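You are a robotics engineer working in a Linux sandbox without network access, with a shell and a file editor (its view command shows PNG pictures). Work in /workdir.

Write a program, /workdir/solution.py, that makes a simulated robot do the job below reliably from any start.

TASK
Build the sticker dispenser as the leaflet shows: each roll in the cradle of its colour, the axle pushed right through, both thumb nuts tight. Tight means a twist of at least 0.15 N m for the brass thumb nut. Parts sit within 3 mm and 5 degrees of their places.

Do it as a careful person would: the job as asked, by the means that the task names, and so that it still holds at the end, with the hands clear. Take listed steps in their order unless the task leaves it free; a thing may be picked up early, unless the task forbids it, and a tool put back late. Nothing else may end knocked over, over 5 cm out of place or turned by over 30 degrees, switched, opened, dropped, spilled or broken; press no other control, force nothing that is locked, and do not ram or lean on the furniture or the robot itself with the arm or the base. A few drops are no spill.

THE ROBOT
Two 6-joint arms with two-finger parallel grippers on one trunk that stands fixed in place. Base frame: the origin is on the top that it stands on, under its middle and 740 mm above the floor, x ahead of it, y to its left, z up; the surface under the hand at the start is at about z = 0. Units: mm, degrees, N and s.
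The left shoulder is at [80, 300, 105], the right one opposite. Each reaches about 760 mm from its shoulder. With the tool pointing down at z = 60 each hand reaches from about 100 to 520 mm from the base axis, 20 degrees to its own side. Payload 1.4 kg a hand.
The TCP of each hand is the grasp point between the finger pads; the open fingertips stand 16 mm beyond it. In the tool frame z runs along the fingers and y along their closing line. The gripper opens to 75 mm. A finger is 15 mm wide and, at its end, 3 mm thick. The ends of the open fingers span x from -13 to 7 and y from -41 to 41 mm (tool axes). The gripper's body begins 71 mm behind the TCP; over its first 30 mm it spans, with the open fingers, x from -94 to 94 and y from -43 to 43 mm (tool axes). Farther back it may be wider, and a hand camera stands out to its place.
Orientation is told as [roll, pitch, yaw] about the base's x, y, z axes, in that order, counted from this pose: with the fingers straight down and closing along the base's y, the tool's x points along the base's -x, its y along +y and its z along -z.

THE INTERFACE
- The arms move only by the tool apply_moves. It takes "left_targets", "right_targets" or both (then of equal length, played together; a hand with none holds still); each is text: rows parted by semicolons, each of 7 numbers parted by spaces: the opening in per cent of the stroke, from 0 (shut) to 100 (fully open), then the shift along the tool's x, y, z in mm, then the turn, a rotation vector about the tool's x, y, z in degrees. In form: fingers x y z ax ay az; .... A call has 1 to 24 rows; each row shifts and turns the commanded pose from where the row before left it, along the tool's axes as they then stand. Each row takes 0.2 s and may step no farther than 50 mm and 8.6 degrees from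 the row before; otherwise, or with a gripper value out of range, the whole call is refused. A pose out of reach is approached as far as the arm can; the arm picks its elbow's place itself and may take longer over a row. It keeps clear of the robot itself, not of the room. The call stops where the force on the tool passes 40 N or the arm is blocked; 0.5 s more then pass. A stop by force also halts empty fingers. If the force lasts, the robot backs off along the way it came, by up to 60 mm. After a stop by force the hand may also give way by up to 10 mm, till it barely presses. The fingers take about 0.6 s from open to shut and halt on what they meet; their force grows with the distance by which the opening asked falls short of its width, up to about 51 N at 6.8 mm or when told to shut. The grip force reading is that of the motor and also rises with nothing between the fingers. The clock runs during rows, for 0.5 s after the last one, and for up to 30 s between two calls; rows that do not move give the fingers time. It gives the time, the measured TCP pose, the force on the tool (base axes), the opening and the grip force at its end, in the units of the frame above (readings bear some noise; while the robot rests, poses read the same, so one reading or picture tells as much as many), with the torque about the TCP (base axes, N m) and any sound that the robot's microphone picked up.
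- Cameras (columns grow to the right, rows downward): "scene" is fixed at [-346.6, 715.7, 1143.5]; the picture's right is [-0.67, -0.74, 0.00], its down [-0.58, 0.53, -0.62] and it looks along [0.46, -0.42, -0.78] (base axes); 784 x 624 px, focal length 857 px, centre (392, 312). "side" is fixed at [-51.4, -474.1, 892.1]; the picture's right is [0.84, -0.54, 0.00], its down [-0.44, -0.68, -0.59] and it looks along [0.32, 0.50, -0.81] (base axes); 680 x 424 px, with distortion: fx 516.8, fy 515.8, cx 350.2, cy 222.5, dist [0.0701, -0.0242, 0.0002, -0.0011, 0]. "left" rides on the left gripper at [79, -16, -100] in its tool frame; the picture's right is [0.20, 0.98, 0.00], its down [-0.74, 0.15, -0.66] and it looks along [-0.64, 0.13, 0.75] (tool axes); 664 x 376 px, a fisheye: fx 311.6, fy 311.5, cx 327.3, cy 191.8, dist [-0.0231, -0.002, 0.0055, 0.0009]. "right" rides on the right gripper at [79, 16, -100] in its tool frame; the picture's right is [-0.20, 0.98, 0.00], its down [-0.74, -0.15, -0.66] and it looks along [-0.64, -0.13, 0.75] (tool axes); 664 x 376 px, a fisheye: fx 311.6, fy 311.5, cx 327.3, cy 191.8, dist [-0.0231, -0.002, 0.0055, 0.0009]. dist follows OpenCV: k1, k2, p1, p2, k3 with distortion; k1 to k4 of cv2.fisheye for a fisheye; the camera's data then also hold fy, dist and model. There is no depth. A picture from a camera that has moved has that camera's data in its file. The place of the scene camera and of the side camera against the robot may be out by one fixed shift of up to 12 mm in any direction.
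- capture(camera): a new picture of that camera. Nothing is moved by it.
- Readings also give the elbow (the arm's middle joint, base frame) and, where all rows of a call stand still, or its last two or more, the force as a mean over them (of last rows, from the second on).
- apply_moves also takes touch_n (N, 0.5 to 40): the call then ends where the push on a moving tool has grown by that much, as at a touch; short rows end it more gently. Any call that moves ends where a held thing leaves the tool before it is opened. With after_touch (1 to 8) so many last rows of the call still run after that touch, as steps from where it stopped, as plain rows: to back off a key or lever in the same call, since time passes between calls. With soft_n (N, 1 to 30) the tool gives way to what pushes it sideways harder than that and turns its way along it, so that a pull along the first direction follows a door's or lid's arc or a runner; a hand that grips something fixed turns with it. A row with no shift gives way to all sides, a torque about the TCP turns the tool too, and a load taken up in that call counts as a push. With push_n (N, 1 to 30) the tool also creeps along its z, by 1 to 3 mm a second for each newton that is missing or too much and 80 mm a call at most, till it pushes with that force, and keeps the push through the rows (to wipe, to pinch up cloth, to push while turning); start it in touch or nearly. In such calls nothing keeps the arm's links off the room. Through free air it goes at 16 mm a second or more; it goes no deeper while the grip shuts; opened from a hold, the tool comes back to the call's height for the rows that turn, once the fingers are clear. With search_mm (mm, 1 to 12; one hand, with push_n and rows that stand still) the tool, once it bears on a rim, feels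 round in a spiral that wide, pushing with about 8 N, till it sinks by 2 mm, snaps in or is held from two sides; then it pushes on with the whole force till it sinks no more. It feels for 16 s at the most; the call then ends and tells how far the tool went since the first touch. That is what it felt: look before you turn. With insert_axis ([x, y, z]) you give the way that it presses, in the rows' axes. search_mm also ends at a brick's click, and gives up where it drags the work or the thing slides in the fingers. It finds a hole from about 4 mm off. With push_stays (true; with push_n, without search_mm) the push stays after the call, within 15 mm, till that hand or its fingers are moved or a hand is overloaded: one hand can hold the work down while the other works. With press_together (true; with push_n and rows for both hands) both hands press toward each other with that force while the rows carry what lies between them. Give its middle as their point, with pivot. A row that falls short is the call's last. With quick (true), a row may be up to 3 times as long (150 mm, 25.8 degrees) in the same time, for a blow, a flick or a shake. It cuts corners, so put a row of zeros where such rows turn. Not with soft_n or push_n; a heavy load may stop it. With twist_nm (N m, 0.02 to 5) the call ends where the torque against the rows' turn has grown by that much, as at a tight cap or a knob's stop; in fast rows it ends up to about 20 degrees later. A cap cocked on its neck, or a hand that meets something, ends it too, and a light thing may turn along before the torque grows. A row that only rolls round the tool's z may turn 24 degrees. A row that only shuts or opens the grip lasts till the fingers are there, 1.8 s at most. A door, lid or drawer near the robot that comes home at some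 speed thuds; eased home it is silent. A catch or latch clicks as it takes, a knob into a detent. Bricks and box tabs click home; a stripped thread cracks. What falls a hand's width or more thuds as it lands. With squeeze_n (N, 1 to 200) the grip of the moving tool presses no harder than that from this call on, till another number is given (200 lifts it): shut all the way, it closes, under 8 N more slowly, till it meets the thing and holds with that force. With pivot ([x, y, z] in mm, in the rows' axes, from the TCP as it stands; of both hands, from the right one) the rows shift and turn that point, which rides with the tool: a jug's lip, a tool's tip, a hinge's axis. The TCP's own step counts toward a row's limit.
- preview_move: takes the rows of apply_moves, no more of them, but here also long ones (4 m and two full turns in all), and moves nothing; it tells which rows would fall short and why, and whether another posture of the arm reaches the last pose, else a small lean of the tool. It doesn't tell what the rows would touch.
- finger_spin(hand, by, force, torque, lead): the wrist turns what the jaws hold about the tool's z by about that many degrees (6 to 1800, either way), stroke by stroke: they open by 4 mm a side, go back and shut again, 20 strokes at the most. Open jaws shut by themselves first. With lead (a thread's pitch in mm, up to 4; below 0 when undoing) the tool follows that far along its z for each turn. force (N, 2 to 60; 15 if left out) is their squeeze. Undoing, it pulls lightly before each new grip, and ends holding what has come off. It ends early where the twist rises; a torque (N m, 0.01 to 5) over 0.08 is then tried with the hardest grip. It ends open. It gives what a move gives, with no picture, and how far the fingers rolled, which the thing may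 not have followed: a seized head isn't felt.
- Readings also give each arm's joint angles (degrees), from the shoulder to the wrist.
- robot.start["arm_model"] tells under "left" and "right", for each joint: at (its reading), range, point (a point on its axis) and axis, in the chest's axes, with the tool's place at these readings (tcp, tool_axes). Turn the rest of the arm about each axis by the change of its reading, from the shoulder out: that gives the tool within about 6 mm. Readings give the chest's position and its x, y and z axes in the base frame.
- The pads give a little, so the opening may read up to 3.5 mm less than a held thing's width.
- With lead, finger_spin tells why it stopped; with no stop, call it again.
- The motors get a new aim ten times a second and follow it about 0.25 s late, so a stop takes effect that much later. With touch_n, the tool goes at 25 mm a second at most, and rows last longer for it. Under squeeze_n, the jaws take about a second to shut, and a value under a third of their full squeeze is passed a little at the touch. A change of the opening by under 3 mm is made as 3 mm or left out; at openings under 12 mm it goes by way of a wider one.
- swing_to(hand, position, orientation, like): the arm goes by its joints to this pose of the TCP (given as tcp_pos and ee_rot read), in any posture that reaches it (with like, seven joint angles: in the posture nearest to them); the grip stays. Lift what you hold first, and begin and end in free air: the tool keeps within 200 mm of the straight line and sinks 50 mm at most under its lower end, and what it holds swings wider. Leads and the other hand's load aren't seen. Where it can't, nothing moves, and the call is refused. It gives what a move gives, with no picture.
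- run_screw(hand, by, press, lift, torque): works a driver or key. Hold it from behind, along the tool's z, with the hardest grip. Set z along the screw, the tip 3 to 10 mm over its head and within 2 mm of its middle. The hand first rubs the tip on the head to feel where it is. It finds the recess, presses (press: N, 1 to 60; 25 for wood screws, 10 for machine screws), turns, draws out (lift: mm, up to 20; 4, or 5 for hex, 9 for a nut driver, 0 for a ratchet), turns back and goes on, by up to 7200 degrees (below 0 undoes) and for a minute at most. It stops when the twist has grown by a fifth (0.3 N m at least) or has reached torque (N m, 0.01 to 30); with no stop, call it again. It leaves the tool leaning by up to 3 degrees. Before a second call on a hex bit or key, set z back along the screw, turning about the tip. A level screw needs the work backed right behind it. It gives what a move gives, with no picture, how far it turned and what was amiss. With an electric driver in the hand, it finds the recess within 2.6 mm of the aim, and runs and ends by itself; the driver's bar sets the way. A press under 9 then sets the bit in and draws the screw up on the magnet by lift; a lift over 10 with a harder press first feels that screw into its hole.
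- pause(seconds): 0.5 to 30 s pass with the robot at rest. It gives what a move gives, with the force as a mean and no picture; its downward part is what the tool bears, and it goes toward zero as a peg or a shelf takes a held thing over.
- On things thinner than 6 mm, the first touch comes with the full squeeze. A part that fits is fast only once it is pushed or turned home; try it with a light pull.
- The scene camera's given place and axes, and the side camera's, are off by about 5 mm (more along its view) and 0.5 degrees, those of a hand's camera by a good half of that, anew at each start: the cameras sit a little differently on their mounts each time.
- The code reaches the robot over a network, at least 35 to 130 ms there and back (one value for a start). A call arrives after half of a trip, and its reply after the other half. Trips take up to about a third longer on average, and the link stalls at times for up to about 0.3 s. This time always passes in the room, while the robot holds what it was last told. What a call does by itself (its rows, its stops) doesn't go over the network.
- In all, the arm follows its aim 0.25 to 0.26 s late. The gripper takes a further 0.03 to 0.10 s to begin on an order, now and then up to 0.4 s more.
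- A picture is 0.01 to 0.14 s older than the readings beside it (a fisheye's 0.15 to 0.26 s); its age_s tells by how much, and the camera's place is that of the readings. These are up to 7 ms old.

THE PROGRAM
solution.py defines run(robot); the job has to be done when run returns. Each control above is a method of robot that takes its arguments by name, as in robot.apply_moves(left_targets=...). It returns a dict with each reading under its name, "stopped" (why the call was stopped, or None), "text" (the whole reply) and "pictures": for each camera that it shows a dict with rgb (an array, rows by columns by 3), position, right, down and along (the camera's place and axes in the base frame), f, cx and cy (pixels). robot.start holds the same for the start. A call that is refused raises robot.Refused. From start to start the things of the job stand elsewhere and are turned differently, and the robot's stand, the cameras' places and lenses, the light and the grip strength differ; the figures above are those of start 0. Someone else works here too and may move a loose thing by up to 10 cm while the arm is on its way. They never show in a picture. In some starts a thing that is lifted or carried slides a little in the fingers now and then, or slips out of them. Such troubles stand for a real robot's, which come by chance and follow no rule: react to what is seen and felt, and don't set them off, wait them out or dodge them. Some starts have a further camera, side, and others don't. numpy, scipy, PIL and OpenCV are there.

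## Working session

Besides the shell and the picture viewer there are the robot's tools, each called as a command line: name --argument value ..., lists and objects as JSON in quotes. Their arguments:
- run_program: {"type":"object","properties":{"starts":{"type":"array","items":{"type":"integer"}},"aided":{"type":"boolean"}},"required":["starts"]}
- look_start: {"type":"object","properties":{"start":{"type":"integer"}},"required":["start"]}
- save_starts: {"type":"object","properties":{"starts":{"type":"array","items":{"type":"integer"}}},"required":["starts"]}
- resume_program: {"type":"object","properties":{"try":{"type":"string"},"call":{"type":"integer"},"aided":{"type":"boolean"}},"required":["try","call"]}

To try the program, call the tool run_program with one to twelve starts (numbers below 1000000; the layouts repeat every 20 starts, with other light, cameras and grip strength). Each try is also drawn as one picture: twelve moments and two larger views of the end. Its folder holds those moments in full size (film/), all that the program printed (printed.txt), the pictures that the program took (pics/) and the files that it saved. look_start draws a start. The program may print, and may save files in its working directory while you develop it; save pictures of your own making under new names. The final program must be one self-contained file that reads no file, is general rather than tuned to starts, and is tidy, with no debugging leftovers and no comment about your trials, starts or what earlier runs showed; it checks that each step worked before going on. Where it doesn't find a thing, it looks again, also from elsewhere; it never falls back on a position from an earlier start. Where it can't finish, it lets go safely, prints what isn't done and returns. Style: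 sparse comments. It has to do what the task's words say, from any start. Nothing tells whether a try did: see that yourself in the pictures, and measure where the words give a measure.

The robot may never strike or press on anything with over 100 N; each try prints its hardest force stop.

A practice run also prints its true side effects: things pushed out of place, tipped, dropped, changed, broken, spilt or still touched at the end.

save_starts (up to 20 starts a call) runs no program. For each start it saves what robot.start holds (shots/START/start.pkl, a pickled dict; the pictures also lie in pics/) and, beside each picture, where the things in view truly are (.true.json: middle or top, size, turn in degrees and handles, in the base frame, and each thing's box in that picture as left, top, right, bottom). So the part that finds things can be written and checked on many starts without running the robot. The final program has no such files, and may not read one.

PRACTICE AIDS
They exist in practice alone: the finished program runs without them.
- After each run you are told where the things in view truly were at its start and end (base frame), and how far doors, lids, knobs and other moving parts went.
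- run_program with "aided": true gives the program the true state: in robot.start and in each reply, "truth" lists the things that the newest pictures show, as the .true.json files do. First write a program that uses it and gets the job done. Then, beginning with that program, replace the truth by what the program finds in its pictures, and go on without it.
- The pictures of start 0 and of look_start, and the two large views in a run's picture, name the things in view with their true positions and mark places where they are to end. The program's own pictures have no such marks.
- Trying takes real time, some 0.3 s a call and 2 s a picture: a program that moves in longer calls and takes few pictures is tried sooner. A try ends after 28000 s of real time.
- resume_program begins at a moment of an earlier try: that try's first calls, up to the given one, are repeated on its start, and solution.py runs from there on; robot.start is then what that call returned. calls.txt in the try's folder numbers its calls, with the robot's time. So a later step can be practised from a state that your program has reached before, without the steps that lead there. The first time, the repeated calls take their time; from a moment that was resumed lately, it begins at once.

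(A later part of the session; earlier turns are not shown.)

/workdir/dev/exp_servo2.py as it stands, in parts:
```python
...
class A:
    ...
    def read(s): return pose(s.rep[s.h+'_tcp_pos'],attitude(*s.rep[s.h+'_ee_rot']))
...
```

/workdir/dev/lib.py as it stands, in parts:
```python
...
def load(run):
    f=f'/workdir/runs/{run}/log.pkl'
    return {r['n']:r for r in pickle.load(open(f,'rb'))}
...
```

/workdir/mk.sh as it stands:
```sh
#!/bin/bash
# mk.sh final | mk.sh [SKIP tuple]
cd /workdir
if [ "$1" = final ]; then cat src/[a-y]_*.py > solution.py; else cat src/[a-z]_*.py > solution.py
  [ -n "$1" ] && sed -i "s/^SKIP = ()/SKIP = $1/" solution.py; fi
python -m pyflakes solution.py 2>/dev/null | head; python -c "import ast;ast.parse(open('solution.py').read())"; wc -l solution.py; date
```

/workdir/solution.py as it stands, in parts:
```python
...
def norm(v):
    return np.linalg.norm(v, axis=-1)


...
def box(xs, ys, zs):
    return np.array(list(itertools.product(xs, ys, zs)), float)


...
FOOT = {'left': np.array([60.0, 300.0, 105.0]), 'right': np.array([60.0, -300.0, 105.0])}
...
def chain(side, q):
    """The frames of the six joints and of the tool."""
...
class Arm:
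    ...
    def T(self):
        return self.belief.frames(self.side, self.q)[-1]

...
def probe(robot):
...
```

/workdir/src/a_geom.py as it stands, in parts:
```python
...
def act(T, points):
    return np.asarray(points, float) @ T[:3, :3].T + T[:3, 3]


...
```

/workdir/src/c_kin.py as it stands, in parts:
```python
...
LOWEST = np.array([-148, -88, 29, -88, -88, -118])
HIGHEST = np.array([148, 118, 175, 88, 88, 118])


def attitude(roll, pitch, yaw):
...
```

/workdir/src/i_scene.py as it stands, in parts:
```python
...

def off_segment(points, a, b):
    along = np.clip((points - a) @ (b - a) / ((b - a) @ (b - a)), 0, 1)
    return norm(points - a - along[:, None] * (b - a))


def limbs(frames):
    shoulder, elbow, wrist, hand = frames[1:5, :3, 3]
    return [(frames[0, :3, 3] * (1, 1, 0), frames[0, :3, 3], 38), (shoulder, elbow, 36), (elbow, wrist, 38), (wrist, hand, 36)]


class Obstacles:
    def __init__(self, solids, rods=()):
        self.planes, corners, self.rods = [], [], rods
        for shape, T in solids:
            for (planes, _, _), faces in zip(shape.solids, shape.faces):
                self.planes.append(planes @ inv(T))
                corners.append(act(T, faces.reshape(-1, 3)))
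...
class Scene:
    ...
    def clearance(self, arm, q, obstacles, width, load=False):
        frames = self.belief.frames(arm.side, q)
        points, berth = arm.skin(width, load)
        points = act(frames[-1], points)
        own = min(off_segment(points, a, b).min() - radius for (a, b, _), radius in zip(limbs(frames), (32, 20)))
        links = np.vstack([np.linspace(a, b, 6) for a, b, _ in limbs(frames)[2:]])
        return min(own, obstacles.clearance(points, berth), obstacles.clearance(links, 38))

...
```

```bash
cd /workdir && ls runs/015_start15 && cat > dev/t8.py <<'E'
import pickle,sys,numpy as np
np.set_printoptions(precision=2,suppress=True,linewidth=200)
C=pickle.load(open(sys.argv[1]+'/calls.pkl','rb'))
for c in C:
    if float(sys.argv[2])<c['t']<float(sys.argv[3]): print(f"{c['t']:.1f}",c['side'][0],c['by'][:10].ljust(10),'q',c['q'].round(1),'cmd-q',(c['cmd']-c['q']).round(2),'gap',c['gap'].round(1))
E
python dev/t8.py runs/015_start15 130 440 | grep -E "shake|_drive" | awk 'NR%1==0' | head -5; python dev/t8.py runs/015_start15 130 440 | awk '{print}' | grep -v follow | cut -c1-200 | head -70
```

```text
calls.pkl
calls.txt
film
film.png
log.pkl
pics
printed.txt
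solution.py
180.4 l shake      q [-34.4  -1.8 120.3  64.1   0.2  51.2] cmd-q [-0.35 -0.24  0.14 -0.1   0.02  0.17] gap [ 1.   1.  -0.2  0.1  0.2  0.2]
201.0 l shake      q [-34.2  -1.8 120.4  64.1   0.2  51. ] cmd-q [-0.49 -0.26  0.12 -0.2   0.01  0.42] gap [ 0.9  1.9 -0.3  0.2  0.3  0.1]
221.5 l shake      q [-34.2  -1.9 120.5  63.8   0.3  50.9] cmd-q [-0.5  -0.14  0.03 -0.04 -0.1   0.52] gap [ 1.3  2.1 -0.4  0.2  0.1 -0. ]
243.1 l shake      q [-34.2  -1.8 120.6  63.8   0.3  50.7] cmd-q [-0.57 -0.21  0.08 -0.16 -0.1   0.62] gap [ 1.2  2.5 -0.4  0.2  0.2 -0.1]
263.6 l shake      q [-34.2  -1.7 120.7  63.7   0.4  50.6] cmd-q [-0.5  -0.24  0.06 -0.14 -0.08  0.66] gap [ 0.9  2.3 -0.6  0.2  0.2 -0.2]
143.5 l g          q [-34.7  -1.7 120.2  64.1   0.1  51.1] cmd-q [-0.52  0.15  0.61 -0.35  0.48  0.66] gap [ 2.  -0.3  3.2 -0.7 -0.  -0.1]
153.4 l g          q [ -52.5  -12.3  129.2   65.2    0.  -111. ] cmd-q [-0.08 -0.46  0.2   0.61  0.56 -0.08] gap [ 0.9 -3.3 -1.  -0.6  0.2  0.2]
161.1 l g          q [-34.7  -2.2 120.4  63.9   0.4  51.2] cmd-q [ 0.02 -0.49  0.48 -0.16  0.19  0.56] gap [ 0.8 -1.   0.3 -0.1  0.3 -0.6]
171.0 l g          q [ -52.5  -12.4  129.1   65.5   -0.  -110.9] cmd-q [-0.06 -0.34  0.37  0.16  0.61 -0.16] gap [ 0.1 -2.6  0.  -0.5  0.4  0.2]
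180.4 l shake      q [-34.4  -1.8 120.3  64.1   0.2  51.2] cmd-q [-0.35 -0.24  0.14 -0.1   0.02  0.17] gap [ 1.   1.  -0.2  0.1  0.2  0.2]
181.6 l g          q [-34.4  -1.9 120.3  63.9   0.1  51.3] cmd-q [-0.33 -0.2   0.06  0.09  0.14  0.15] gap [ 1.1  0.4 -0.4 -0.1  0.1  0.2]
191.5 l g          q [ -52.5  -12.5  129.3   65.2   -0.1 -110.9] cmd-q [-0.04 -0.26  0.3   0.38  0.68 -0.15] gap [ 0.3 -3.3 -0.  -0.7  0.3  0.2]
201.0 l shake      q [-34.2  -1.8 120.4  64.1   0.2  51. ] cmd-q [-0.49 -0.26  0.12 -0.2   0.01  0.42] gap [ 0.9  1.9 -0.3  0.2  0.3  0.1]
202.2 l g          q [-34.2  -1.8 120.4  63.8  -0.   51.1] cmd-q [-0.48 -0.24  0.12  0.1   0.26  0.31] gap [ 1.5  0.5 -0.3 -0.2  0.2  0.2]
212.1 l g          q [ -52.3  -12.4  129.2   65.3   -0.3 -111.4] cmd-q [-0.27 -0.42  0.45  0.17  0.9   0.41] gap [ 0.4 -3.3 -0.1 -0.7  0.6 -0.1]
221.5 l shake      q [-34.2  -1.9 120.5  63.8   0.3  50.9] cmd-q [-0.5  -0.14  0.03 -0.04 -0.1   0.52] gap [ 1.3  2.1 -0.4  0.2  0.1 -0. ]
222.7 l g          q [-34.2  -1.9 120.5  63.6   0.1  51. ] cmd-q [-0.47 -0.12  0.06  0.14  0.1   0.39] gap [ 1.7  0.9 -0.2 -0.1  0.   0.1]
232.6 l g          q [ -52.1  -12.4  129.4   65.4   -0.1 -111.5] cmd-q [-0.54 -0.34  0.37 -0.08  0.69  0.48] gap [ 0.7 -1.1 -0.1 -0.4  0.6  0.1]
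243.1 l shake      q [-34.2  -1.8 120.6  63.8   0.3  50.7] cmd-q [-0.57 -0.21  0.08 -0.16 -0.1   0.62] gap [ 1.2  2.5 -0.4  0.2  0.2 -0.1]
244.3 l g          q [-34.2  -1.8 120.6  63.5   0.1  50.8] cmd-q [-0.56 -0.19  0.05  0.16  0.16  0.51] gap [ 1.8  1.1 -0.5 -0.2  0.1  0.1]
254.2 l g          q [ -52.1  -12.5  129.5   65.1   -0.2 -111.5] cmd-q [-0.47 -0.3   0.42  0.13  0.8   0.53] gap [ 1.  -2.4  0.2 -0.7  0.5 -0. ]
263.6 l shake      q [-34.2  -1.7 120.7  63.7   0.4  50.6] cmd-q [-0.5  -0.24  0.06 -0.14 -0.08  0.66] gap [ 0.9  2.3 -0.6  0.2  0.2 -0.2]
264.7 l g          q [-34.1  -1.7 120.7  63.4  -0.   50.5] cmd-q [-0.6  -0.26  0.07  0.19  0.31  0.76] gap [ 1.7  0.9 -0.6 -0.3  0.2 -0.1]
274.6 l g          q [ -52.4  -12.5  129.6   65.    -0.2 -111.1] cmd-q [-0.21 -0.28  0.34  0.22  0.87  0.17] gap [ 0.1 -3.  -0.1 -0.8  0.5  0.1]
285.0 l shake      q [-33.9  -1.8 120.7  63.6   0.2  50.5] cmd-q [-0.75 -0.17  0.1  -0.19  0.01  0.82] gap [ 1.5  2.9 -0.1  0.1  0.2 -0.1]
286.2 l g          q [-34.   -1.8 120.8  63.2  -0.1  50.7] cmd-q [-0.7  -0.14  0.02  0.18  0.27  0.67] gap [ 1.9  1.4 -0.4 -0.3  0.1  0. ]
296.1 l g          q [ -52.   -12.5  129.7   64.9   -0.4 -111.5] cmd-q [-0.63 -0.27  0.44  0.13  0.93  0.6 ] gap [ 1.2 -2.4  0.3 -0.8  0.6  0.1]
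305.5 l shake      q [-33.9  -1.7 120.9  63.5   0.2  50.3] cmd-q [-0.77 -0.19  0.09 -0.14  0.06  0.94] gap [ 1.5  2.9 -0.2  0.1  0.3 -0.2]
306.7 l g          q [-33.8  -1.7 120.9  63.1  -0.1  50.4] cmd-q [-0.79 -0.2   0.09  0.25  0.38  0.86] gap [ 2.4  1.2 -0.3 -0.4  0.1 -0.1]
316.6 l g          q [ -52.   -12.8  130.    64.8   -0.2 -111.6] cmd-q [-0.64  0.09  0.22  0.1   0.78  0.7 ] gap [ 1.  -1.4  0.7 -0.8  0.4 -0. ]
327.1 l shake      q [-33.8  -1.7 121.   63.3   0.2  50.3] cmd-q [-0.77 -0.22  0.07 -0.08  0.05  0.94] gap [ 1.6  2.8 -0.4  0.1  0.2 -0.2]
328.2 l g          q [-33.8  -1.8 121.1  62.8  -0.2  50.3] cmd-q [-0.83 -0.11 -0.06  0.41  0.43  0.89] gap [ 2.3  1.2 -0.6 -0.5  0.1 -0. ]
338.1 l g          q [ -51.9  -12.5  130.    64.8   -0.3 -112.1] cmd-q [-0.71 -0.18  0.25  0.11  0.87  1.18] gap [ 1.  -1.7 -0.2 -0.7  0.6 -0.4]
348.6 l shake      q [-33.8  -1.7 121.1  63.1   0.2  50.3] cmd-q [-0.77 -0.24 -0.   -0.03  0.04  0.94] gap [ 1.5  2.9 -0.8  0.1  0.3 -0.2]
349.8 l g          q [-33.7  -1.6 121.1  62.8  -0.2  50.3] cmd-q [-0.86 -0.27 -0.02  0.35  0.44  0.94] gap [ 2.3  1.4 -1.  -0.4  0.2 -0.1]
359.7 l g          q [ -52.   -12.6  130.3   64.6   -0.2 -111.9] cmd-q [-0.7  -0.1   0.13  0.16  0.79  0.96] gap [ 0.9 -1.1 -0.4 -0.7  0.5 -0.2]
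370.1 l shake      q [-33.6  -1.8 121.3  63.1   0.2  50.1] cmd-q [-0.97 -0.07 -0.09 -0.09  0.06  1.14] gap [ 1.4  3.9 -0.4  0.1  0.3 -0.2]
371.3 l g          q [-33.5  -1.8 121.2  62.5  -0.3  50. ] cmd-q [-1.03 -0.08 -0.06  0.5   0.57  1.19] gap [ 2.9  1.4 -0.4 -0.7  0.  -0.1]
381.2 l g          q [ -51.4  -12.7  130.4   64.7   -0.4 -112.3] cmd-q [-1.25  0.01  0.07 -0.08  1.04  1.43] gap [ 1.   0.7 -0.5 -0.7  0.9 -0.1]
391.6 l shake      q [-33.5  -1.7 121.3  62.9   0.2  49.8] cmd-q [-1.12 -0.18 -0.03 -0.02  0.06  1.33] gap [ 2.2  4.2 -0.6  0.   0.3 -0.2]
392.8 l g          q [-33.5  -1.7 121.3  62.5  -0.3  50.1] cmd-q [-1.06 -0.11 -0.05  0.47  0.52  1.06] gap [ 3.   1.6 -0.5 -0.6  0.1  0. ]
396.1 l g          q [-40.4   1.7 117.7  62.8   0.3  11.9] cmd-q [-1.21  0.46 -0.64  0.52  0.37  0.75] gap [ 2.   3.7 -1.  -0.5  0.   0.5]
402.6 l shake      q [-33.4  -1.5 121.4  63.1   0.2  49.8] cmd-q [-1.19 -0.3  -0.04 -0.18  0.08  1.35] gap [ 1.7  4.8 -1.   0.2  0.5 -0.2]
403.8 l g          q [-33.4  -1.6 121.3  62.5  -0.3  50.1] cmd-q [-1.11 -0.27  0.01  0.43  0.67  1.07] gap [ 3.   1.4 -0.8 -0.7  0.3  0.1]
413.6 l g          q [ -51.6  -12.8  130.7   64.    -0.1 -111.9] cmd-q [-1.05  0.12 -0.05  0.54  0.79  1.01] gap [ 2.3 -0.8 -0.4 -1.   0.3  0.1]
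424.3 l shake      q [-33.3  -1.6 121.3  63.1   0.2  49.8] cmd-q [-1.27 -0.24 -0.06 -0.22  0.1   1.39] gap [ 1.6  5.2 -0.8  0.2  0.5 -0.1]
425.4 l g          q [-33.3  -1.7 121.3  62.5  -0.4  50. ] cmd-q [-1.22 -0.2  -0.04  0.41  0.69  1.14] gap [ 2.9  1.9 -0.7 -0.7  0.3  0.1]
430.1 l install    q [-44.    1.8 117.1  59.1  -0.5  -9.9] cmd-q [ 0.11 -0.05  0.06 -0.11 -0.02 -0.01] gap [-0.4 -0.2  0.1  0.1  0.1 -0.1]
431.2 l g          q [-44.    1.8 117.1  59.1  -0.5  -9.9] cmd-q [ 0.02 -0.04  0.05 -0.11 -0.02 -0.02] gap [-0.2  0.1  0.1  0.1  0.1 -0. ]
```

```bash
cd /workdir && sed -n 150,175p runs/015_start15/calls.txt | cut -c1-400
```

```text
150 294.9 s apply_moves
151 296.1 s apply_moves
152 301.5 s apply_moves
153 302.3 s apply_moves
154 302.4 s capture
155 305.5 s apply_moves
156 306.7 s apply_moves
157 308.9 s apply_moves
158 311.1 s apply_moves
159 313.3 s apply_moves
160 315.4 s apply_moves
161 316.6 s apply_moves
162 322.0 s apply_moves
163 322.8 s apply_moves
164 322.9 s capture
165 324.0 s apply_moves
166 327.1 s apply_moves
167 328.2 s apply_moves
168 330.4 s apply_moves
169 332.6 s apply_moves
170 334.8 s apply_moves
171 337.0 s apply_moves
172 338.1 s apply_moves
173 343.6 s apply_moves
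174 344.3 s apply_moves
175 344.4 s capture
```

```bash
cd /workdir && for r in 013_start18 014_start1; do echo $r; head -c 600 runs/$r/calls.txt | head -3; grep -c . runs/$r/calls.txt; grep swing runs/$r/calls.txt | head -20;  python dev/t8.py runs/$r 0 5000 | grep shake | awk 'NR%3==0' | cut -c1-150 | head -50; done
```

```text
013_start18
1 0.8 s swing_to
2 3.4 s apply_moves
3 4.2 s swing_to
157
1 0.8 s swing_to
3 4.2 s swing_to
129 306.1 s swing_to
156 448.7 s swing_to
125.5 l shake      q [-61.5  33.   76.   68.5  -0.4 -25.6] cmd-q [ 0.02 -0.4  -0.12  0.21  0.05 -0.05] gap [-0.3 -0.2 -3.2  0.3  0.2  0. ]
134.9 l shake      q [-61.4  32.8  75.4  69.2  -0.5 -25.6] cmd-q [-0.08 -0.09 -0.3  -0.07  0.27 -0.02] gap [-1.   1.4 -1.8  0.3  0.5  0.1]
199.3 l shake      q [-49.9  12.4 101.4  63.3   0.  -21.9] cmd-q [ 0.01 -0.26 -0.1  -0.01  0.04  0.03] gap [-0.5  0.4 -1.6  0.3  0.3 -0. ]
208.4 l shake      q [-50.   12.5 101.2  63.6  -0.  -22. ] cmd-q [-0.05 -0.39  0.18 -0.07  0.04  0.04] gap [ 0.4 -0.2 -1.2  0.2  0.2  0. ]
217.4 l shake      q [-50.   12.6 101.2  63.6  -0.1 -22.1] cmd-q [-0.08 -0.45  0.15 -0.17  0.17  0.17] gap [-0.1  0.1 -1.5  0.3  0.4 -0.1]
014_start1
1 0.8 s swing_to
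2 3.4 s apply_moves
3 4.1 s swing_to
592
1 0.8 s swing_to
3 4.1 s swing_to
170 370.1 s swing_to
256 581.8 s swing_to
266 604.7 s swing_to
432 1011.7 s swing_to
476 1119.8 s swing_to
490 1152.4 s swing_to
91.2 l shake      q [-52.1  14.8 102.4  61.3  -2.2 -37.7] cmd-q [-0.09 -0.22 -0.21  0.18  0.09  0.11] gap [-0.1  0.6 -2.   0.1  0.2 -0. ]
154.0 l shake      q [-33.6  -2.4 117.2  63.5  -2.5 -41.5] cmd-q [-0.1  -0.32 -0.05  0.23  0.11  0.16] gap [ 0.6 -0.2 -1.5 -0.   0.2 -0.1]
```

```bash
cd /workdir && ls runs/*/calls.pkl; for r in 010_start16 011_start4 012_start1; do echo $r; grep -c . runs/$r/calls.txt; grep swing runs/$r/calls.txt | tr '\n' ';';echo;  python dev/t8.py runs/$r 0 5000 2>/dev/null| grep shake | awk 'NR%5==0' | cut -c1-150 | head -24; done
```

```text
runs/013_start1/calls.pkl
runs/013_start18/calls.pkl
runs/013_start2/calls.pkl
runs/014_start0/calls.pkl
runs/014_start1/calls.pkl
runs/014_start15/calls.pkl
runs/015_start0/calls.pkl
runs/015_start15/calls.pkl
runs/015_start2/calls.pkl
010_start16
233
1 0.8 s swing_to;3 4.2 s swing_to;
011_start4
86
1 0.8 s swing_to;3 4.3 s swing_to;
012_start1
38
1 0.8 s swing_to;3 4.1 s swing_to;
```

```bash
cd /workdir && awk '/STROKE 11 18/{c++} c>=2' runs/015_start15/printed.txt | cut -c1-150 | head -34; cat dev/show.py | head -40
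```

```text
STROKE 11 18 z 49.3 0.1 [2.8, -9.8, 2.0] [-2.5  0.3 -1.4  0.2 -0.5 -0.3] -0.59 19.2
STROKE 11 24 z 49.3 0.24 [0.5, -6.2, 0.8] [-2.1  0.1 -0.9  0.  -0.7 -1.5] -1.79 19.2
    opening 36 -> 36.4 0.0
[796] pic 64 left kit 0.71/480 [-0.69 -0.19 -0.18 -0.   -0.04 -0.11] 
    line err [ 2.8 -0.1  1.5  0.1 -0.3 -0.2] F [1.5, -2.7, -0.3]
    shake [ 2.8 -0.1  1.5  0.1 -0.3 -0.2] -> [ 3.2 -0.   2.8  0.1 -0.1 -0. ]
START [-2.2 -2.3 -2.8 -0.  -0.1  0. ]
    opening 0 -> 19.5 57.3
STROKE 12 6 z 48.8 0.48 [-2.8, 6.3, 0.1] [-3.3 -0.1 -2.4 -0.3  0.2 -2.9] -2.52 20.8
    opening 36 -> 35.6 0.0
[806] pic 65 left kit 0.69/469 [ 0.29  0.19 -0.21 -0.01 -0.02  0.04] 
    shake [ 2.6  0.2  2.1  0.2 -0.  -0.4] -> [ 3.7 -0.6  2.8 -0.  -0.1 -0.2]
START [-2.2 -3.  -2.8  0.1 -0.1  0.2]
    opening 0 -> 20.8 57.7
STROKE 13 6 z 48.6 0.46 [-3.5, 6.0, 0.2] [-3.3 -0.2 -2.8 -0.3  0.1 -3. ] -2.58 20.8
    opening 36 -> 35.6 0.1
[816] pic 66 left kit 0.70/470 [-0.56 -0.19 -0.09 -0.04 -0.03 -0.1 ] 
    shake [ 2.4 -1.2  1.6  0.2  0.  -0.5] -> [ 3.3  0.6  2.6  0.2 -0.1 -0.1]
START [-2.8 -2.  -2.6 -0.1 -0.3  0.1]
    opening 0 -> 20.8 56.9
STROKE 14 6 z 48.6 0.44 [0.0, 1.7, 0.7] [-3.2 -0.1 -2.6 -0.4  0.1 -3.2] -2.78 20.8
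    opening 36 -> 35.6 0.0
[826] pic 67 left kit 0.71/482 [-1.34 -0.39  0.08 -0.04 -0.01 -0.11] 
    shake [ 2.2 -0.9  2.5  0.1  0.  -0.3] -> [ 4.3 -0.2  2.4  0.2 -0.  -0.1]
START [-2.9 -3.2 -2.4 -0.1 -0.1  0.1]
    opening 0 -> 20.8 56.8
STROKE 15 6 z 48.6 0.52 [-1.8, 5.9, 0.1] [-3.8 -0.  -2.1 -0.1  0.  -3.5] -2.98 20.8
    opening 36 -> 35.6 0.1
    line err [ 2.1 -1.4  3.1  0.1 -0.1 -0.5] F [-3.2, 6.4, -3.2]
[836] pic 68 left kit 0.70/900 [ 1.23  0.26 -0.56  0.03 -0.06  0.33] 
  [842] travel left [ 20. -20.  95.  80.   0.   0.] err [4.6 0.3 2.9 0.3 0.  0.3]
kit [283.14  25.96   0.  ]
real 1538s cpu 29s pics 68
                                                                                                                                                      
# usage: show.py run n1,n2,.. [scale] [cols] [nomarks]
exec(open('/workdir/dev/lib.py').read())
L=load(sys.argv[1]); s=float(sys.argv[3]) if len(sys.argv)>3 else 1.2
cols=int(sys.argv[4]) if len(sys.argv)>4 else 2
mont([show(L[int(n)],s,marks=len(sys.argv)<6) for n in sys.argv[2].split(',')],cols,'/workdir/v/m.png',1)
```

```bash
cd /workdir && cat > dev/t9.py <<'E'
import pickle,numpy as np,re,collections
np.set_printoptions(precision=1,suppress=True,linewidth=200)
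P=pickle.load(open('runs/015_start0/probe.pkl','rb'))
print(len(P))
c=collections.Counter(re.sub(r'[-\d.]+','#',p[3])[:260] for p in P)
for k,v in c.most_common(12): print(v,k)
E
python dev/t9.py; grep -n -i "probe" -A22 runs/015_start0/solution.py | tail -50
```

```text
900
350 every row is in reach
253 right hand would fall short: row # (row #: the arm would meet the robot's body; short by # mm and # degrees; no clear posture reaches the last pose from here)
243 right hand would fall short: row # (row #: the arm would meet the robot's body; short by # mm and # degrees; no clear posture reaches the last pose from here; it does with the tool turned by [#, #, #] degrees about the base axes)
20 right hand would fall short: row # (row #: the arm would meet the robot's body; short by # mm and # degrees; another posture of the arm reaches the last pose)
16 right hand would fall short: row # (row #: joint # at its end (# is at the shoulder); short by # mm and # degrees; no clear posture reaches the last pose from here; it does with the tool turned by [#, #, #] degrees about the base axes)
15 right hand would fall short: row # (row #: joint # at its end (# is at the shoulder); short by # mm and # degrees; no clear posture reaches the last pose from here)
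3 right hand would fall short: row # (row #: joint # at its end (# is at the shoulder); short by # mm and # degrees; another posture of the arm reaches the last pose)
1178-            while rated and (k is None or rated[0][0] <= costs[k]):
1179-                best = heapq.heappop(rated)[1]
1180-                yield qs[best], sights[best]
1181-            if k is not None and self.clearance(arm, qs[k], obstacles, arm.opening, True) > 20:
1182:                probe.T, probe.blockers = stand[k] @ arm.mount, self.blockers(arm, stand[k], arm.opening)
1183:                heapq.heappush(rated, (costs[k] + 8 * (1 - probe.shows(points, skip).mean()), k))
1184-
1185-    def face(self, arm, points, distance, seen=None, **wishes):
1186-        arm.opening, seen = arm.STROKE, [] if seen is None else seen
1187-        arm.sync()
1188-        for q, sight in itertools.islice(self.viewpoints(arm, points, distance, seen, **wishes), 8):
1189-            way = self.way(arm, q)
1190-            if way is not None:
1191-                seen.append(sight)
1192-                return arm.follow(way, rest=2)
1193-        raise Trouble(f'the {arm.side} arm has no place to look from')
1194-
1195-    def inspect(self, arm, points, distance, seen=None, **wishes):
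1196-        self.face(arm, points, distance, seen, **wishes)
1197-        return self.look(arm)
1198-
1199-    # ------------------------------------------------------------ finding the kit
1200-
1201-    @staticmethod
1202-    def spot_cradles(view):
1203-        """The kit's pose as the view shows it, by the row of coloured cradles, or None."""
1204-        xs, ys, step, best = np.arange(-240, 241, 2.0), np.arange(-420, 421, 2.0), 2, (0, None)
1205-        for yaw in range(-24, 25, 4):
--
1871:def probe(robot):
1872-    job = Job(robot); arm = job.arms[1]; job.park(job.arms[0])
1873-    arm.follow([arm.q + (np.array([-10, -5, 95, 70, 0, 0]) - arm.q) * t for t in eased(12)], 2)
1874-    rng = np.random.default_rng(0); out = []
1875-    while len(out) < 900:
1876-        r, a = rng.uniform(55, 190), rng.uniform(-1.6, 1.6)
1877-        T = pose(FOOT['right'] * (1, 1, 0) + (r * np.cos(a), r * np.sin(a), rng.uniform(18, 90)), turn(np.r_[rng.normal(0, 24, 2), 0]) @ attitude(0, 0, rng.uniform(-180, 180)))
1878-        q = joints('right', T)
1879-        if spare(q) < 2: continue
1880-        fr = chain('right', q); pts = act(T, arm.skin(40)[0])
1881-        own = [off_segment(pts, a, b).min() for a, b, _ in limbs(fr)[:2]]
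1882-        if not 15 < min(own) < 75 or pts[:, 2].min() < 0: continue
1883-        st = gap(np.eye(4), inv(arm.command) @ T)
1884-        try: text = robot.preview_move(right_targets='53 ' + ' '.join(f'{v:.3f}' for v in st))['text']
1885-        except robot.Refused as e: text = 'REFUSED ' + str(e)
1886-        out.append((T, q, own, text))
1887:    pickle.dump(out, open('probe.pkl', 'wb'))
1888-_run0 = _run
1889-def _run(robot):
1890:    if abs(robot.start['left_tcp_pos'][0] - 398.5) < .06: return probe(robot)
1891-    _run0(robot)
```

```bash
cd /workdir && ./mk.sh >/dev/null && cat > dev/t9.py <<'E'
exec(open('/workdir/solution.py').read().split('# ---- dev instr')[0])
import pickle,re
np.set_printoptions(precision=1,suppress=True,linewidth=200)
P=pickle.load(open('runs/015_start0/probe.pkl','rb'))
P=[p for p in P if 'joint' not in p[3]]
y=np.array(['body' in p[3] for p in P]); Q=np.array([p[1] for p in P]); own=np.array([p[2] for p in P])
for k in (0,1):
  print('own',k)
  for lo in range(15,110,5):
    m=(own[:,k]>=lo)&(own[:,k]<lo+5)&(own[:,1-k]>50)
    if m.any(): print(lo,m.sum(),y[m].mean().round(2))
print(own[~y].min(0))
# capsule fit: distance between candidate hand points and arm segments
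import matplotlib; matplotlib.use('Agg')
E
python dev/t9.py 2>&1 | tail -42
```

```text
own 0
45 3 1.0
50 2 0.5
55 3 1.0
60 10 0.8
65 25 0.6
70 52 0.54
75 42 0.5
80 48 0.35
85 40 0.2
90 30 0.17
95 10 0.1
100 19 0.05
105 7 0.0
own 1
15 14 0.64
20 15 0.8
25 24 0.71
30 35 0.6
35 57 0.7
40 68 0.57
45 73 0.56
50 75 0.49
55 59 0.37
60 81 0.32
65 63 0.22
70 55 0.18
75 1 0.0
[28.5 15. ]
Traceback (most recent call last):
  File "/workdir/dev/t9.py", line 14, in <module>
    import matplotlib; matplotlib.use('Agg')
    ^^^^^^^^^^^^^^^^^
ModuleNotFoundError: No module named 'matplotlib'
```

```bash
cd /workdir && cat > dev/t9.py <<'E'
exec(open('/workdir/solution.py').read().split('# ---- dev instr')[0])
import pickle,re
np.set_printoptions(precision=1,suppress=True,linewidth=200)
P=pickle.load(open('runs/015_start0/probe.pkl','rb'))
P=[p for p in P if 'joint' not in p[3] and 'another posture' not in p[3]]
y=np.array(['body' in p[3] for p in P]); Q=np.array([p[1] for p in P])
F=np.array([chain('right',q) for q in Q]); T=F[:,-1]
foot=FOOT['right']
def seg(p,a,b):
    d=b-a; t=np.clip(((p-a)*d).sum(-1)/(d*d).sum(-1),0,1); return norm(p-a-t[...,None]*d)
hand=box(range(-100,101,20),range(-45,46,15),range(-180,21,20))
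H=np.einsum('nij,kj->nki',T[:,:3,:3],hand)+T[:,None,:3,3]
feats={}
for z in (0,30,60,90,120):
  for x in (-20,0,20):
    feats[f'base x{x} z{z}']=norm(H-(foot*(1,1,0)+(x,0,z)))
feats['col']=seg(H,foot*(1,1,0),foot)
feats['upper']=seg(H,F[:,1,None,:3,3],F[:,2,None,:3,3])
feats['shoulder']=norm(H-F[:,1,None,:3,3])
left=y.copy()
for it in range(8):
    best=(0,)
    for n,D in feats.items():
        thr=np.sort(D[~y],0)[1]
        c=(D[left]<thr).sum(0); k=c.argmax()
        if c[k]>best[0]: best=(c[k],n,hand[k],thr[k],D[:,k]<thr[k])
    print(best[:4],'of',left.sum()); left&=~best[4]
for j in range(6): print(j, np.percentile(Q[y,j],[0,5,50,95,100]), np.percentile(Q[~y,j],[0,5,50,95,100]))
r=norm(T[:,:2,3]-foot[:2])
for lo in range(55,190,10):
    m=(r>=lo)&(r<lo+10); print(lo,m.sum(),y[m].mean().round(2))
E
python dev/t9.py 2>&1 | tail -42
```

```text
(np.int64(319), 'base x-20 z90', array([-40.,   0., -60.]), np.float64(143.02999818469522)) of 496
(np.int64(51), 'upper', array([  80.,   30., -120.]), np.float64(56.19353729713188)) of 177
(np.int64(22), 'upper', array([-20., -30., -60.]), np.float64(83.61247853178808)) of 126
(np.int64(16), 'base x-20 z90', array([100.,  15., -80.]), np.float64(76.95467793643206)) of 104
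(np.int64(10), 'base x-20 z30', array([ 20.,  30., -80.]), np.float64(135.32209052659783)) of 88
(np.int64(10), 'base x-20 z90', array([-20.,   0.,   0.]), np.float64(116.67876956168891)) of 78
(np.int64(8), 'base x-20 z120', array([-80.,   0., -80.]), np.float64(141.647572309584)) of 68
(np.int64(6), 'base x-20 z0', array([-20., -45., -60.]), np.float64(136.97949000493526)) of 60
0 [-142.6 -108.5   -0.3  107.5  143.8] [-129.9  -76.3   -1.5   76.6  119.2]
1 [-83.2 -62.7 -26.6   4.3  23.6] [-71.9 -43.8 -12.3  18.   31. ]
2 [121.8 131.8 145.1 160.1 172.8] [112.3 118.  134.  152.5 167.9]
3 [28.1 50.7 71.1 83.4 85.8] [38.4 48.3 68.2 83.  85.1]
4 [-70.3 -31.4   0.5  31.2  51. ] [-51.3 -33.5   1.2  29.3  56.6]
5 [-115.9 -100.4    2.6   99.6  114.9] [-115.1  -70.9   -6.9   71.9  109.3]
55 23 1.0
65 34 0.91
75 46 0.93
85 71 0.86
95 74 0.8
105 100 0.77
115 80 0.6
125 78 0.54
135 58 0.41
145 90 0.41
155 66 0.3
165 57 0.23
175 49 0.31
185 20 0.15
```

```bash
cd /workdir && cat > dev/t9.py <<'E'
exec(open('/workdir/solution.py').read().split('# ---- dev instr')[0])
import pickle,re,sys
from scipy.optimize import least_squares
np.set_printoptions(precision=0,suppress=True,linewidth=200)
P=pickle.load(open('runs/015_start0/probe.pkl','rb'))
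P=[p for p in P if 'joint' not in p[3] and 'another posture' not in p[3]]
y=np.array(['body' in p[3] for p in P]); Q=np.array([p[1] for p in P])
F=np.array([chain('right',q) for q in Q]); T=F[:,-1]
foot=FOOT['right']
def seg(p,a,b):
    d=b-a; t=np.clip(((p-a)*d).sum(-1)/(d*d).sum(-1),0,1); return norm(p-a-t[...,None]*d)
H0=np.array([[-44,0,-90,60],[-44,0,-165,50],[70,16,-115,40],[-5,0,-10,30],[-44,0,-50,50.]])
B0=np.array([0,0,90,45,  0,0,40, 0.]) 
def room(x):
    Hs=x[:H0.size].reshape(-1,4); b=x[H0.size:]
    H=np.einsum('nij,kj->nki',T[:,:3,:3],Hs[:,:3])+T[:,None,:3,3]
    d1=seg(H,foot*(1,1,0)+(b[0],b[1],-50),foot*(1,1,0)+(b[0],b[1],b[2]))-b[3]-Hs[:,3]
    a=F[:,1,:3,3]+F[:,1,:3,0]*b[4]+F[:,1,:3,2]*b[5]; e=F[:,2,:3,3]+F[:,1,:3,0]*b[7]
    d2=seg(H,a[:,None],e[:,None])-b[6]-Hs[:,3]
    return np.hstack([d1,d2])
x0=np.r_[H0.ravel(),B0]; rng=np.random.default_rng(int(sys.argv[1])); best=None
for trial in range(5):
    x=x0+rng.normal(0,10*(trial>0),len(x0))
    for s in (8,4,2):
        def res(x):
            d=room(x); m=d.min(1); m=m-s/2*np.log(np.exp(-(d-m[:,None])/(s/2)).sum(1))
            return np.r_[np.sqrt(2*np.logaddexp(0,np.where(y,m,-m)/s)),(x-x0)/30]
        r=least_squares(res,x,max_nfev=40); x=r.x
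    m=room(x).min(1); print(r.cost,((m<0)!=y).sum(),m[y].max(),m[~y].min())
    if best is None or r.cost<best[0]: best=(r.cost,x)
x=best[1]; print(x[:H0.size].reshape(-1,4),x[H0.size:]); d=room(x); m=d.min(1)
print(np.bincount(d.argmin(1)[y]), np.sort(m[y])[-15:], np.sort(m[~y])[:15])
E
OMP_NUM_THREADS=1 python dev/t9.py 0 2>&1 | tail -42
```

```text
168.36089144085156 57 21.43659089880925 -23.5124815225955
180.44021693559378 55 21.75267202489632 -16.59529807148779
168.76064161302 59 21.354062409628355 -23.628635353621775
168.76061978367926 59 21.35300236503155 -23.628241733937216
193.00618377879633 55 22.005198105221695 -18.053440472049473
[[ -52.  -11.  -87.   61.]
 [ -40.   -7. -170.   51.]
 [  75.   17. -122.   47.]
 [  -1.  -36.  -11.   37.]
 [ -35.    3.  -51.   85.]] [-57.   1. -10. 116.   0. -10.  21.  -1.]
[  1   0  14  83 142   6   3  67  19 161] [ 3.  3.  3.  4.  5.  5.  6.  6.  6.  6.  7.  8.  9. 15. 21.] [-24. -11.  -9.  -8.  -7.  -5.  -5.  -5.  -4.  -4.  -4.  -3.  -3.  -3.  -3.]
```

```bash
cd /workdir && ls shots | head -30 | tr '\n' ' '; cat dev/dry.py | head -70; cat dev/t4.py
```

```text
0 1 10 11 12 13 14 15 16 17 18 19 2 3 4 5 6 7 8 9 exec(open('/workdir/dev/lib.py').read())
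import traceback
NUTS={0:[(147,-176,18),(129,-271,11,90)],1:[(230,-180,18),(215,-219,18)],2:[(230,-230,18),(259,-329,18)],3:[(191,-231,18),(129,-175,11,43)],4:[(252,-222,18),(176,-128,6)],
5:[(230,-130,18),(76,-167,6)],6:[(246,-281,18),(192,-338,18)],8:[(212,-124,18),(230,-80,18)],9:[(230,-230,18),(193,-300,18)],12:[(230,-80,18),(176,-187,6)],13:[(195,-174,18),(180,-130,18)],
15:[(125,-227,6),(180,-305,18)],16:[(230,-330,18),(166,-404,6)],18:[(230,-280,18),(223,-324,18)]}
class Fake:
    class Refused(Exception): pass
    def __init__(s,n):
        s.start=start(n); s.r=dict(s.start); s.r['stopped']=None; s.r['text']=''; s.t=0; s.grip=0
    def put(s,h,T):
        s.r[h+'_tcp_pos']=T[:3,3].copy(); s.r[h+'_ee_rot']=Rotation.from_matrix(T[:3,:3]@DOWN).as_euler('xyz',degrees=True)
    def apply_moves(s,left_targets=None,right_targets=None,**k):
        h='left' if left_targets else 'right'; T=tcp(s.r,h)
        for row in (left_targets or right_targets).split(';'):
            v=np.array(row.split(),float); T=T@nudge(v[1:]); s.t+=.2
            q=joints(h,T)
            if spare(q)<-1.9: print('LIMIT',q)
        s.t+=.6; s.put(h,T); s.r[h+'_width']=max(v[0]*.755,s.grip if v[0]==0 else 0); return dict(s.r)
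    def swing_to(s,**k): return dict(s.r)
    def finger_spin(s,**k): s.r['stopped']='twist'; r=dict(s.r); s.r['stopped']=None; return r
class V: pass
def look(self,arm):
    v=V(); v.tool=arm.T; v.T=arm.T@arm.mount; v.blockers=[]; v.located=True; self.robot.t+=.1; return v
Scene.look=look
def refit(self,part,views,T=None):
    m=self.move
    if norm(part.T[:3,3]-m.end[:3,3])<14 and norm(part.T[:3,3]-m.start[:3,3])>0.01: self.record(part,m.end)
    return True
Job.refit=refit
Job.fit_held=lambda self,arm,views: arm.T@arm.hold
_pick=Job.pick
def pick(self,part,move,*a):
    self.move=move; self.robot.grip=move.grip.width; g=move.start@move.grip.T; e=move.end@move.grip.T
    self.out.append(f"{part.name.split()[0][:3]}:{move.arm.side[0]}{move.cost:.1f}"+('' if move.final else f'>{move.end[:2,3].round(0)}')+(f'w{move.grip.width}' if move.grip.width in(22,19.6) and 'nut' not in part.name else ''))
    return _pick(self,part,move,*a)
Job.pick=pick
_w=Job.watch
def watch(self,*a):
    r=_w(self,*a); self.out.append('W' if r else 'NOWATCH'); return r
Job.watch=watch
def tighten(self,nut):
    arm,tools=self.stroke(nut); self.out.append(f'T{arm.side[0]}{len(tools)}'); nut.tight=True; nut.T=nut.goal
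Job.tighten=tighten
def fnd(self,p,views=()):
    p.T=pose((*self.move.end[:2,3],BOARD_TOP+6)); return True
Job.find=fnd
def setup(s):
    j=Job(Fake(s)); K=kit_of(s); j.belief.kit=pose(K); j.out=[]
    Arm.lag=staticmethod(lambda q: np.full(6,.001))
    for p in [*j.plates,j.axle,j.bar]: p.T=pose(p.near)
    for p in j.rolls:
        t=[t for t in truth(s) if t['name'].startswith(p.colour)][0]
        p.T=pose(t['centre']-K,turn(Z*(t['yaw']-90)))
    for p,n in zip(j.nuts,NUTS.get(s,[K+(-100,-260,18),K+(-100,-335,18)])): p.T=pose(np.array(n[:3])-K,turn(Y*(n[3] if len(n)>3 else 0)))
    return j
if __name__=='__main__':
  for s in map(int,sys.argv[1:]):
    j=setup(s); t=time.time()
    try:
        for a in j.arms: j.park(a)
        for p in j.parts:
            if isinstance(p,Plate): p.T=p.goal
            else: j.install(p)
    except Exception as e:
        print(repr(e)) if isinstance(e,Trouble) else traceback.print_exc()
    print(s,' '.join(j.out),f'sim {j.robot.t:.0f} cpu {time.time()-t:.0f}',flush=True)
exec(open('/workdir/dev/dry.py').read().split("if __name__")[0])
j=setup(0)
for a in j.arms: j.park(a)
for p in j.plates+j.rolls+[j.axle,j.bar]: p.T=p.goal
n=j.nuts[1]; ob=j.obstacles(without=n); print(n.T[:3,3])
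for arm in j.arms[1:]:
    r=Reach(j,arm,n,n.T,True,ob); print(arm.side,np.isfinite(r.costs).sum(0))
    for g,grip in enumerate(n.grips):
        for k in np.argsort(r.costs[:,g])[:2]:
            if np.isfinite(r.costs[k,g]):
                q=r.qs[0,k,g]; fr=j.belief.frames(arm.side,q); pts,berth=arm.skin(grip.wide); pts=act(fr[-1],pts)
                print(g,k,round(r.costs[k,g],1),q.round(0),np.round([j.clearance(arm,qq,ob,grip.wide) for qq in r.qs[:,k,g]],1),'own',np.round([off_segment(pts,a,b).min()-rr+9 for a,b,rr in limbs(fr)[:2]],1),'low',pts[:,2].min().round(1))
for T in j.stations(n):
    r=Reach(j,j.arms[1],n,T,False,ob); print(T[:3,3].round(0),T[:3,2].round(1),[round(float(r.best(g)[0]),1) for g in (0,16,17)])
```

```bash
cd /workdir && cat > dev/t10.py <<'E'
exec(open('/workdir/dev/t9.py').read().split('H0=')[0])
print([p[3][-230:] for p in P if 'body' in p[3]][:3])
def fit(H0,B0,room,trials=3):
    x0=np.r_[H0.ravel(),B0]; rng=np.random.default_rng(0); best=None
    for trial in range(trials):
        x=x0+rng.normal(0,10*(trial>0),len(x0))
        for s in (8,4,2):
            def res(x):
                d=room(x[:H0.size].reshape(-1,4),x[H0.size:]); m=d.min(1); m=m-s/2*np.log(np.exp(-(d-m[:,None])/(s/2)).sum(1))
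                return np.r_[np.sqrt(2*np.logaddexp(0,np.where(y,m,-m)/s)),(x-x0)/30]
            r=least_squares(res,x,max_nfev=30); x=r.x
        if best is None or r.cost<best[0]: best=(r.cost,x)
    x=best[1]; d=room(x[:H0.size].reshape(-1,4),x[H0.size:]); m=d.min(1)
    print(best[0],((m<0)!=y).sum()); print(x[:H0.size].reshape(-1,4),x[H0.size:])
    print(np.bincount(d.argmin(1)[y]), np.sort(m[y])[-15:], np.sort(m[~y])[:15])
def hand(Hs): return np.einsum('nij,kj->nki',T[:,:3,:3],Hs[:,:3])+T[:,None,:3,3]
def roomA(Hs,b):
    H=hand(Hs); rel=H-foot*(1,1,0)
    d1=seg(rel,np.array([0,0,-50.]),np.array([0,0,b[0]]))-b[1]-Hs[:,3]
    d2=seg(H,F[:,1,None,:3,3],F[:,2,None,:3,3])-b[2]-Hs[:,3]
    e=np.abs(rel-(b[3],0,0))-b[4:7]; d3=norm(np.maximum(e,0))+np.minimum(e.max(-1),0)-Hs[:,3]
    return np.hstack([d1,d2,d3])
H0=np.array([[-44,0,-90,60],[-44,0,-165,50],[70,16,-115,40],[-5,0,-10,30],[-44,0,-50,50.]])
fit(H0,np.array([90,45,40,0,40,100,20.]),roomA)
H0=np.array([[-44,0,-90,60],[70,16,-115,40],[-5,0,-10,30]])
fit(H0,np.array([90,45,40,0,40,100,20.]),roomA)
E
OMP_NUM_THREADS=1 python dev/t10.py 2>&1 | tail -42
```

```text
["ld fall short: row 1 (row 1: the arm would meet the robot's body; short by 52.0 mm and 14.0 degrees; no clear posture reaches the last pose from here; it does with the tool turned by [16.0, 19.0, 18.0] degrees about the base axes)", "right hand would fall short: row 1 (row 1: the arm would meet the robot's body; short by 57.0 mm and 34.0 degrees; no clear posture reaches the last pose from here)", "right hand would fall short: row 1 (row 1: the arm would meet the robot's body; short by 47.0 mm and 14.0 degrees; no clear posture reaches the last pose from here)"]
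107.5435396898883 43
[[ -47.    0.  -65.   88.]
 [ -46.   -9. -163.   54.]
 [  78.   20. -120.   44.]
 [  -2.   37.  -20.   44.]
 [ -20.  -24.  -37.   64.]] [ 87.  33.  21. -20.  32.  88.  53.]
[  7   0   5  16  15 101   4  59  20  68  67   0   7  54  73] [ 2.  2.  2.  2.  3.  4.  4.  4.  4.  4.  5.  5.  6.  8. 20.] [-14.  -5.  -5.  -3.  -3.  -3.  -2.  -2.  -2.  -2.  -2.  -1.  -1.  -1.  -1.]
124.7366158794176 50
[[ -38.    0.  -59.   86.]
 [  79.   20. -118.   37.]
 [  -7.  -31.  -11.   39.]] [ 91.  34.  27. -15.  30.  96.  48.]
[  7   5   4 231  67  16 124   4  38] [ 2.  3.  3.  3.  3.  3.  3.  4.  4.  4.  5.  7.  7. 11. 21.] [-7. -6. -6. -5. -5. -4. -4. -3. -3. -3. -3. -3. -3. -3. -3.]
```

```bash
cd /workdir && grep -n -B12 -A8 "Trying again: the right arm halted: out of reach" runs/015_start15/printed.txt | cut -c1-260; grep -h "out of reach" runs/01[345]*/printed.txt | grep REPLY | cut -c1-250
```

```text
46-[76] pic 17 right kit 0.72/771 [-0.02 -0.24 -0.4  -0.09  0.01 -0.04] 
47-  held peel bar 0.94/376 v2 at [ 0.3  0.5 -0.3 -0.1 -0.4 -0. ] hold [0.2 0.  2.3]
48-    opening 28 -> 28.3 0.1
49-    line err [-0.1 -0.5 -0.3  0.1  0.1  0. ] F [0.1, -1.0, -3.1]
50-[80] pic 18 left kit 0.90/659 [-0.39 -0.64 -0.31 -0.08  0.04 -0.08] 
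51-  refit peel bar ok 0.92 n172 [-61.7   0.2  40.5] off 0.4 mm 0.0 deg
52-PLAN thumb nut 1 right cost 2.3 final w 22 z [-0.15 -0.09 -0.98] [-0.12  0.12 -0.98] 0.1s
53-  [85] travel left [ 20. -20.  95.  80.   0.   0.] err [-0.6  1.7 -1.7  0.3  0.5  0.3]
54-  [90] travel right [  4. -16. 133.  72.  -4.  21.] err [-0.7 -0.4 -0.9 -0.1  0.5  0.1]
55-[90] pic 19 right kit 0.73/658 [ 2.32  0.66 -0.76  0.04 -0.33  0.02] 
56-  refit thumb nut 1 ok 0.71 n65 [-110.9 -354.2   18. ] off 471.8 mm 0.1 deg
57-    REPLY None ["right hand out of reach, approached as far as the arm can: row 2 (row 2: the arm would meet the robot's body; short by 4.0 mm and 0.0 degrees)"]
58:Trying again: the right arm halted: out of reach.
59-    opening 40 -> 40.0 0.1
60-    line err [-1.1  0.3 -0.7 -0.1  0.1 -0.1] F [-3.5, -0.4, -4.2]
61-PLAN thumb nut 1 right cost 2.3 final w 22 z [-0.08  0.15 -0.99] [-0.12  0.12 -0.98] 0.1s
62-  [100] travel right [-34. -17. 134.  72.   4. -31.] err [-1.  -0.1 -0.3  0.2  0.3 -0.2]
63-[100] pic 20 right kit 0.90/214 [-0.68 -0.18 -0.26 -0.11  0.06  0.07] 
64-  refit thumb nut 1 ok 0.81 n73 [-111.  -354.2   18.3] off 471.7 mm 0.1 deg
65-    line err [-0.9 -1.8  5.3  0.3  0.6 -0.1] F [-0.4, -5.2, 9.7]
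66-    line err [-0.9 -1.8  5.3  0.1  0.3 -0. ] F [1.6, -6.6, 10.3]
    REPLY None ["left hand out of reach, approached as far as the arm can: row 1 (row 1: the arm can't take that pose from this posture; short by 0.0 mm and 4.0 degrees)"]
    REPLY None ["right hand out of reach, approached as far as the arm can: row 2 (row 2: the arm would meet the robot's body; short by 4.0 mm and 0.0 degrees)"]
    REPLY None ['right hand out of reach, approached as far as the arm can: row 9 (row 9: joint 4 at its end (1 is at the shoulder); short by 4.0 mm and 1.0 degrees)']
    REPLY None ["right hand out of reach, approached as far as the arm can: row 2 (row 2: the arm would meet the robot's body; short by 4.0 mm and 0.0 degrees)"]
    REPLY None ["left hand out of reach, approached as far as the arm can: row 1 (row 1: the arm can't take that pose from this posture; short by 0.0 mm and 4.0 degrees)"]
```

```bash
cd /workdir && python - <<'E'
import re
s=open('src/c_kin.py').read()
s+='''

def off_segment(points, a, b):
    along = np.clip((points - a) @ (b - a) / ((b - a) @ (b - a)), 0, 1)
    return norm(points - a - along[..., None] * (b - a))


def own_room(side, q):
    """How far the hand stays from where the robot refuses to go for fear of meeting itself."""
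    frames = chain(side, q)
    balls = act(frames[-1], HAND_BALLS[:, :3])
    from_feet = balls - np.array(list(FOOT.values()))[:, None] * (1, 1, 0)
    rooms = np.vstack([off_segment(balls, *frames[1:3, :3, 3]) - 27, off_segment(from_feet, 0 * Z, 91 * Z) - 34,
                       norm(np.maximum(abs(from_feet + 15 * X) - (30, 96, 48), 0))])
    return (rooms - HAND_BALLS[:, 3]).min()
'''
s=s.replace("HIGHEST = np.array([148, 118, 175, 88, 88, 118])\n","HIGHEST = np.array([148, 118, 175, 88, 88, 118])\nHAND_BALLS = np.array([(-38, 0, -59, 86), (79, 20, -118, 37), (79, -20, -118, 37), (-7, 31, -11, 39), (-7, -31, -11, 39)], float)\n")
open('src/c_kin.py','w').write(s)
s=open('src/i_scene.py').read()
s=s.replace('''def off_segment(points, a, b):
    along = np.clip((points - a) @ (b - a) / ((b - a) @ (b - a)), 0, 1)
    return norm(points - a - along[:, None] * (b - a))


''','')
s=s.replace('''        own = min(off_segment(points, a, b).min() - radius for (a, b, _), radius in zip(limbs(frames), (32, 20)))
''','')
s=s.replace("return min(own, obstacles","return min(own_room(arm.side, q) - 2, obstacles")
open('src/i_scene.py','w').write(s)
E
./mk.sh; cat > dev/t11.py <<'E'
exec(open('/workdir/dev/t9.py').read().split('H0=')[0])
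m=np.array([own_room('right',q) for q in Q])
for lo in range(-15,25,3): k=(m>=lo)&(m<lo+3); print(lo,k.sum(),y[k].mean().round(2))
for c in pickle.load(open('runs/015_start15/calls.pkl','rb')):
    if c['side']=='right' and (88<c['t']<112 or 510<c['t']<525): print(round(c['t'],1),c['by'],c['q'],round(own_room('right',c['cmd']),1),round(own_room('right',c['q']),1),c['F'],c['gap'])
E
python dev/t11.py
```

```text
1878 solution.py
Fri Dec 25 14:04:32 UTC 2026
-15 46 0.87
-12 41 0.9
-9 42 0.79
-6 46 0.67
-3 39 0.44
0 25 0.36
3 38 0.11
6 37 0.05
9 31 0.0
12 35 0.03
15 14 0.0
18 31 0.0
21 16 0.0
24 20 0.0
89.8 follow [  4. -16. 133.  72.  -4.  21.] 0.2 1.0 [0.3, 0.4, 2.8] [ 1. -1.  3. -0. -1.  0.]
91.2 follow [  4. -15. 134.  71.  -4.  22.] -15.5 -0.5 [0.0, 1.4, 0.8] [ 9.  4. 38.  0. -0. -0.]
92.0 install [  4. -15. 134.  71.  -4.  22.] -0.5 -0.8 [0.0, -0.8, -0.4] [-0. -0. -0. -0. -0.  0.]
93.0 g [  4. -15. 134.  71.  -4.  22.] -0.5 -0.8 [0.0, 0.0, -0.2] [-0. -0. -0. -0. -0.  0.]
95.4 follow [  5. -15. 124.  81.  -4.  20.] 16.0 14.8 [-3.5, -0.4, -4.2] [-2. -1. -2. -0.  0.  0.]
100.3 follow [-34. -17. 134.  72.   4. -30.] 14.7 14.4 [0.0, -0.2, 2.4] [-0. -2.  3. -1. -0.  0.]
103.1 follow [-33. -15. 141.  63.   4. -31.] 2.7 3.5 [-0.4, -5.2, 9.7] [ 0. -5.  8. -0. -0.  0.]
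104.2 follow [-33. -16. 141.  63.   4. -31.] 2.6 3.2 [1.6, -6.6, 10.3] [ 0. -4.  7. -0.  0.  0.]
106.2 g [-33. -16. 142.  62.   6. -31.] 2.6 5.3 [-0.3, -0.7, 8.3] [ 5. -1.  7.  0. -1. -0.]
108.0 follow [-33. -19. 137.  69.   6. -32.] 14.3 12.1 [-0.8, 0.9, -2.7] [-2.  1. -4.  0.  0.  0.]
513.9 follow [ 25. -18. 138.  70.   5. -28.] 2.9 1.9 [0.7, -1.3, 2.6] [ 2. -2.  0. -0. -0. -0.]
515.3 follow [ 27. -18. 141.  67.   6. -29.] -1.1 -0.5 [3.9, -1.1, 2.1] [ 2. -0. -0. -0. -0. -0.]
517.5 follow [ 27. -16. 146.  61.   6. -30.] -8.2 -6.4 [1.3, -1.2, 6.7] [ 3.  0.  5. -0. -1. -0.]
519.5 g [ 27. -16. 146.  61.   6. -30.] -8.2 -7.6 [0.2, 0.4, 2.6] [-0. -0.  3. -0.  0. -0.]
521.3 follow [ 27. -19. 142.  67.   6. -30.] -0.5 -1.6 [0.3, -1.8, -3.2] [-1. -1. -4. -0.  0. -0.]
```

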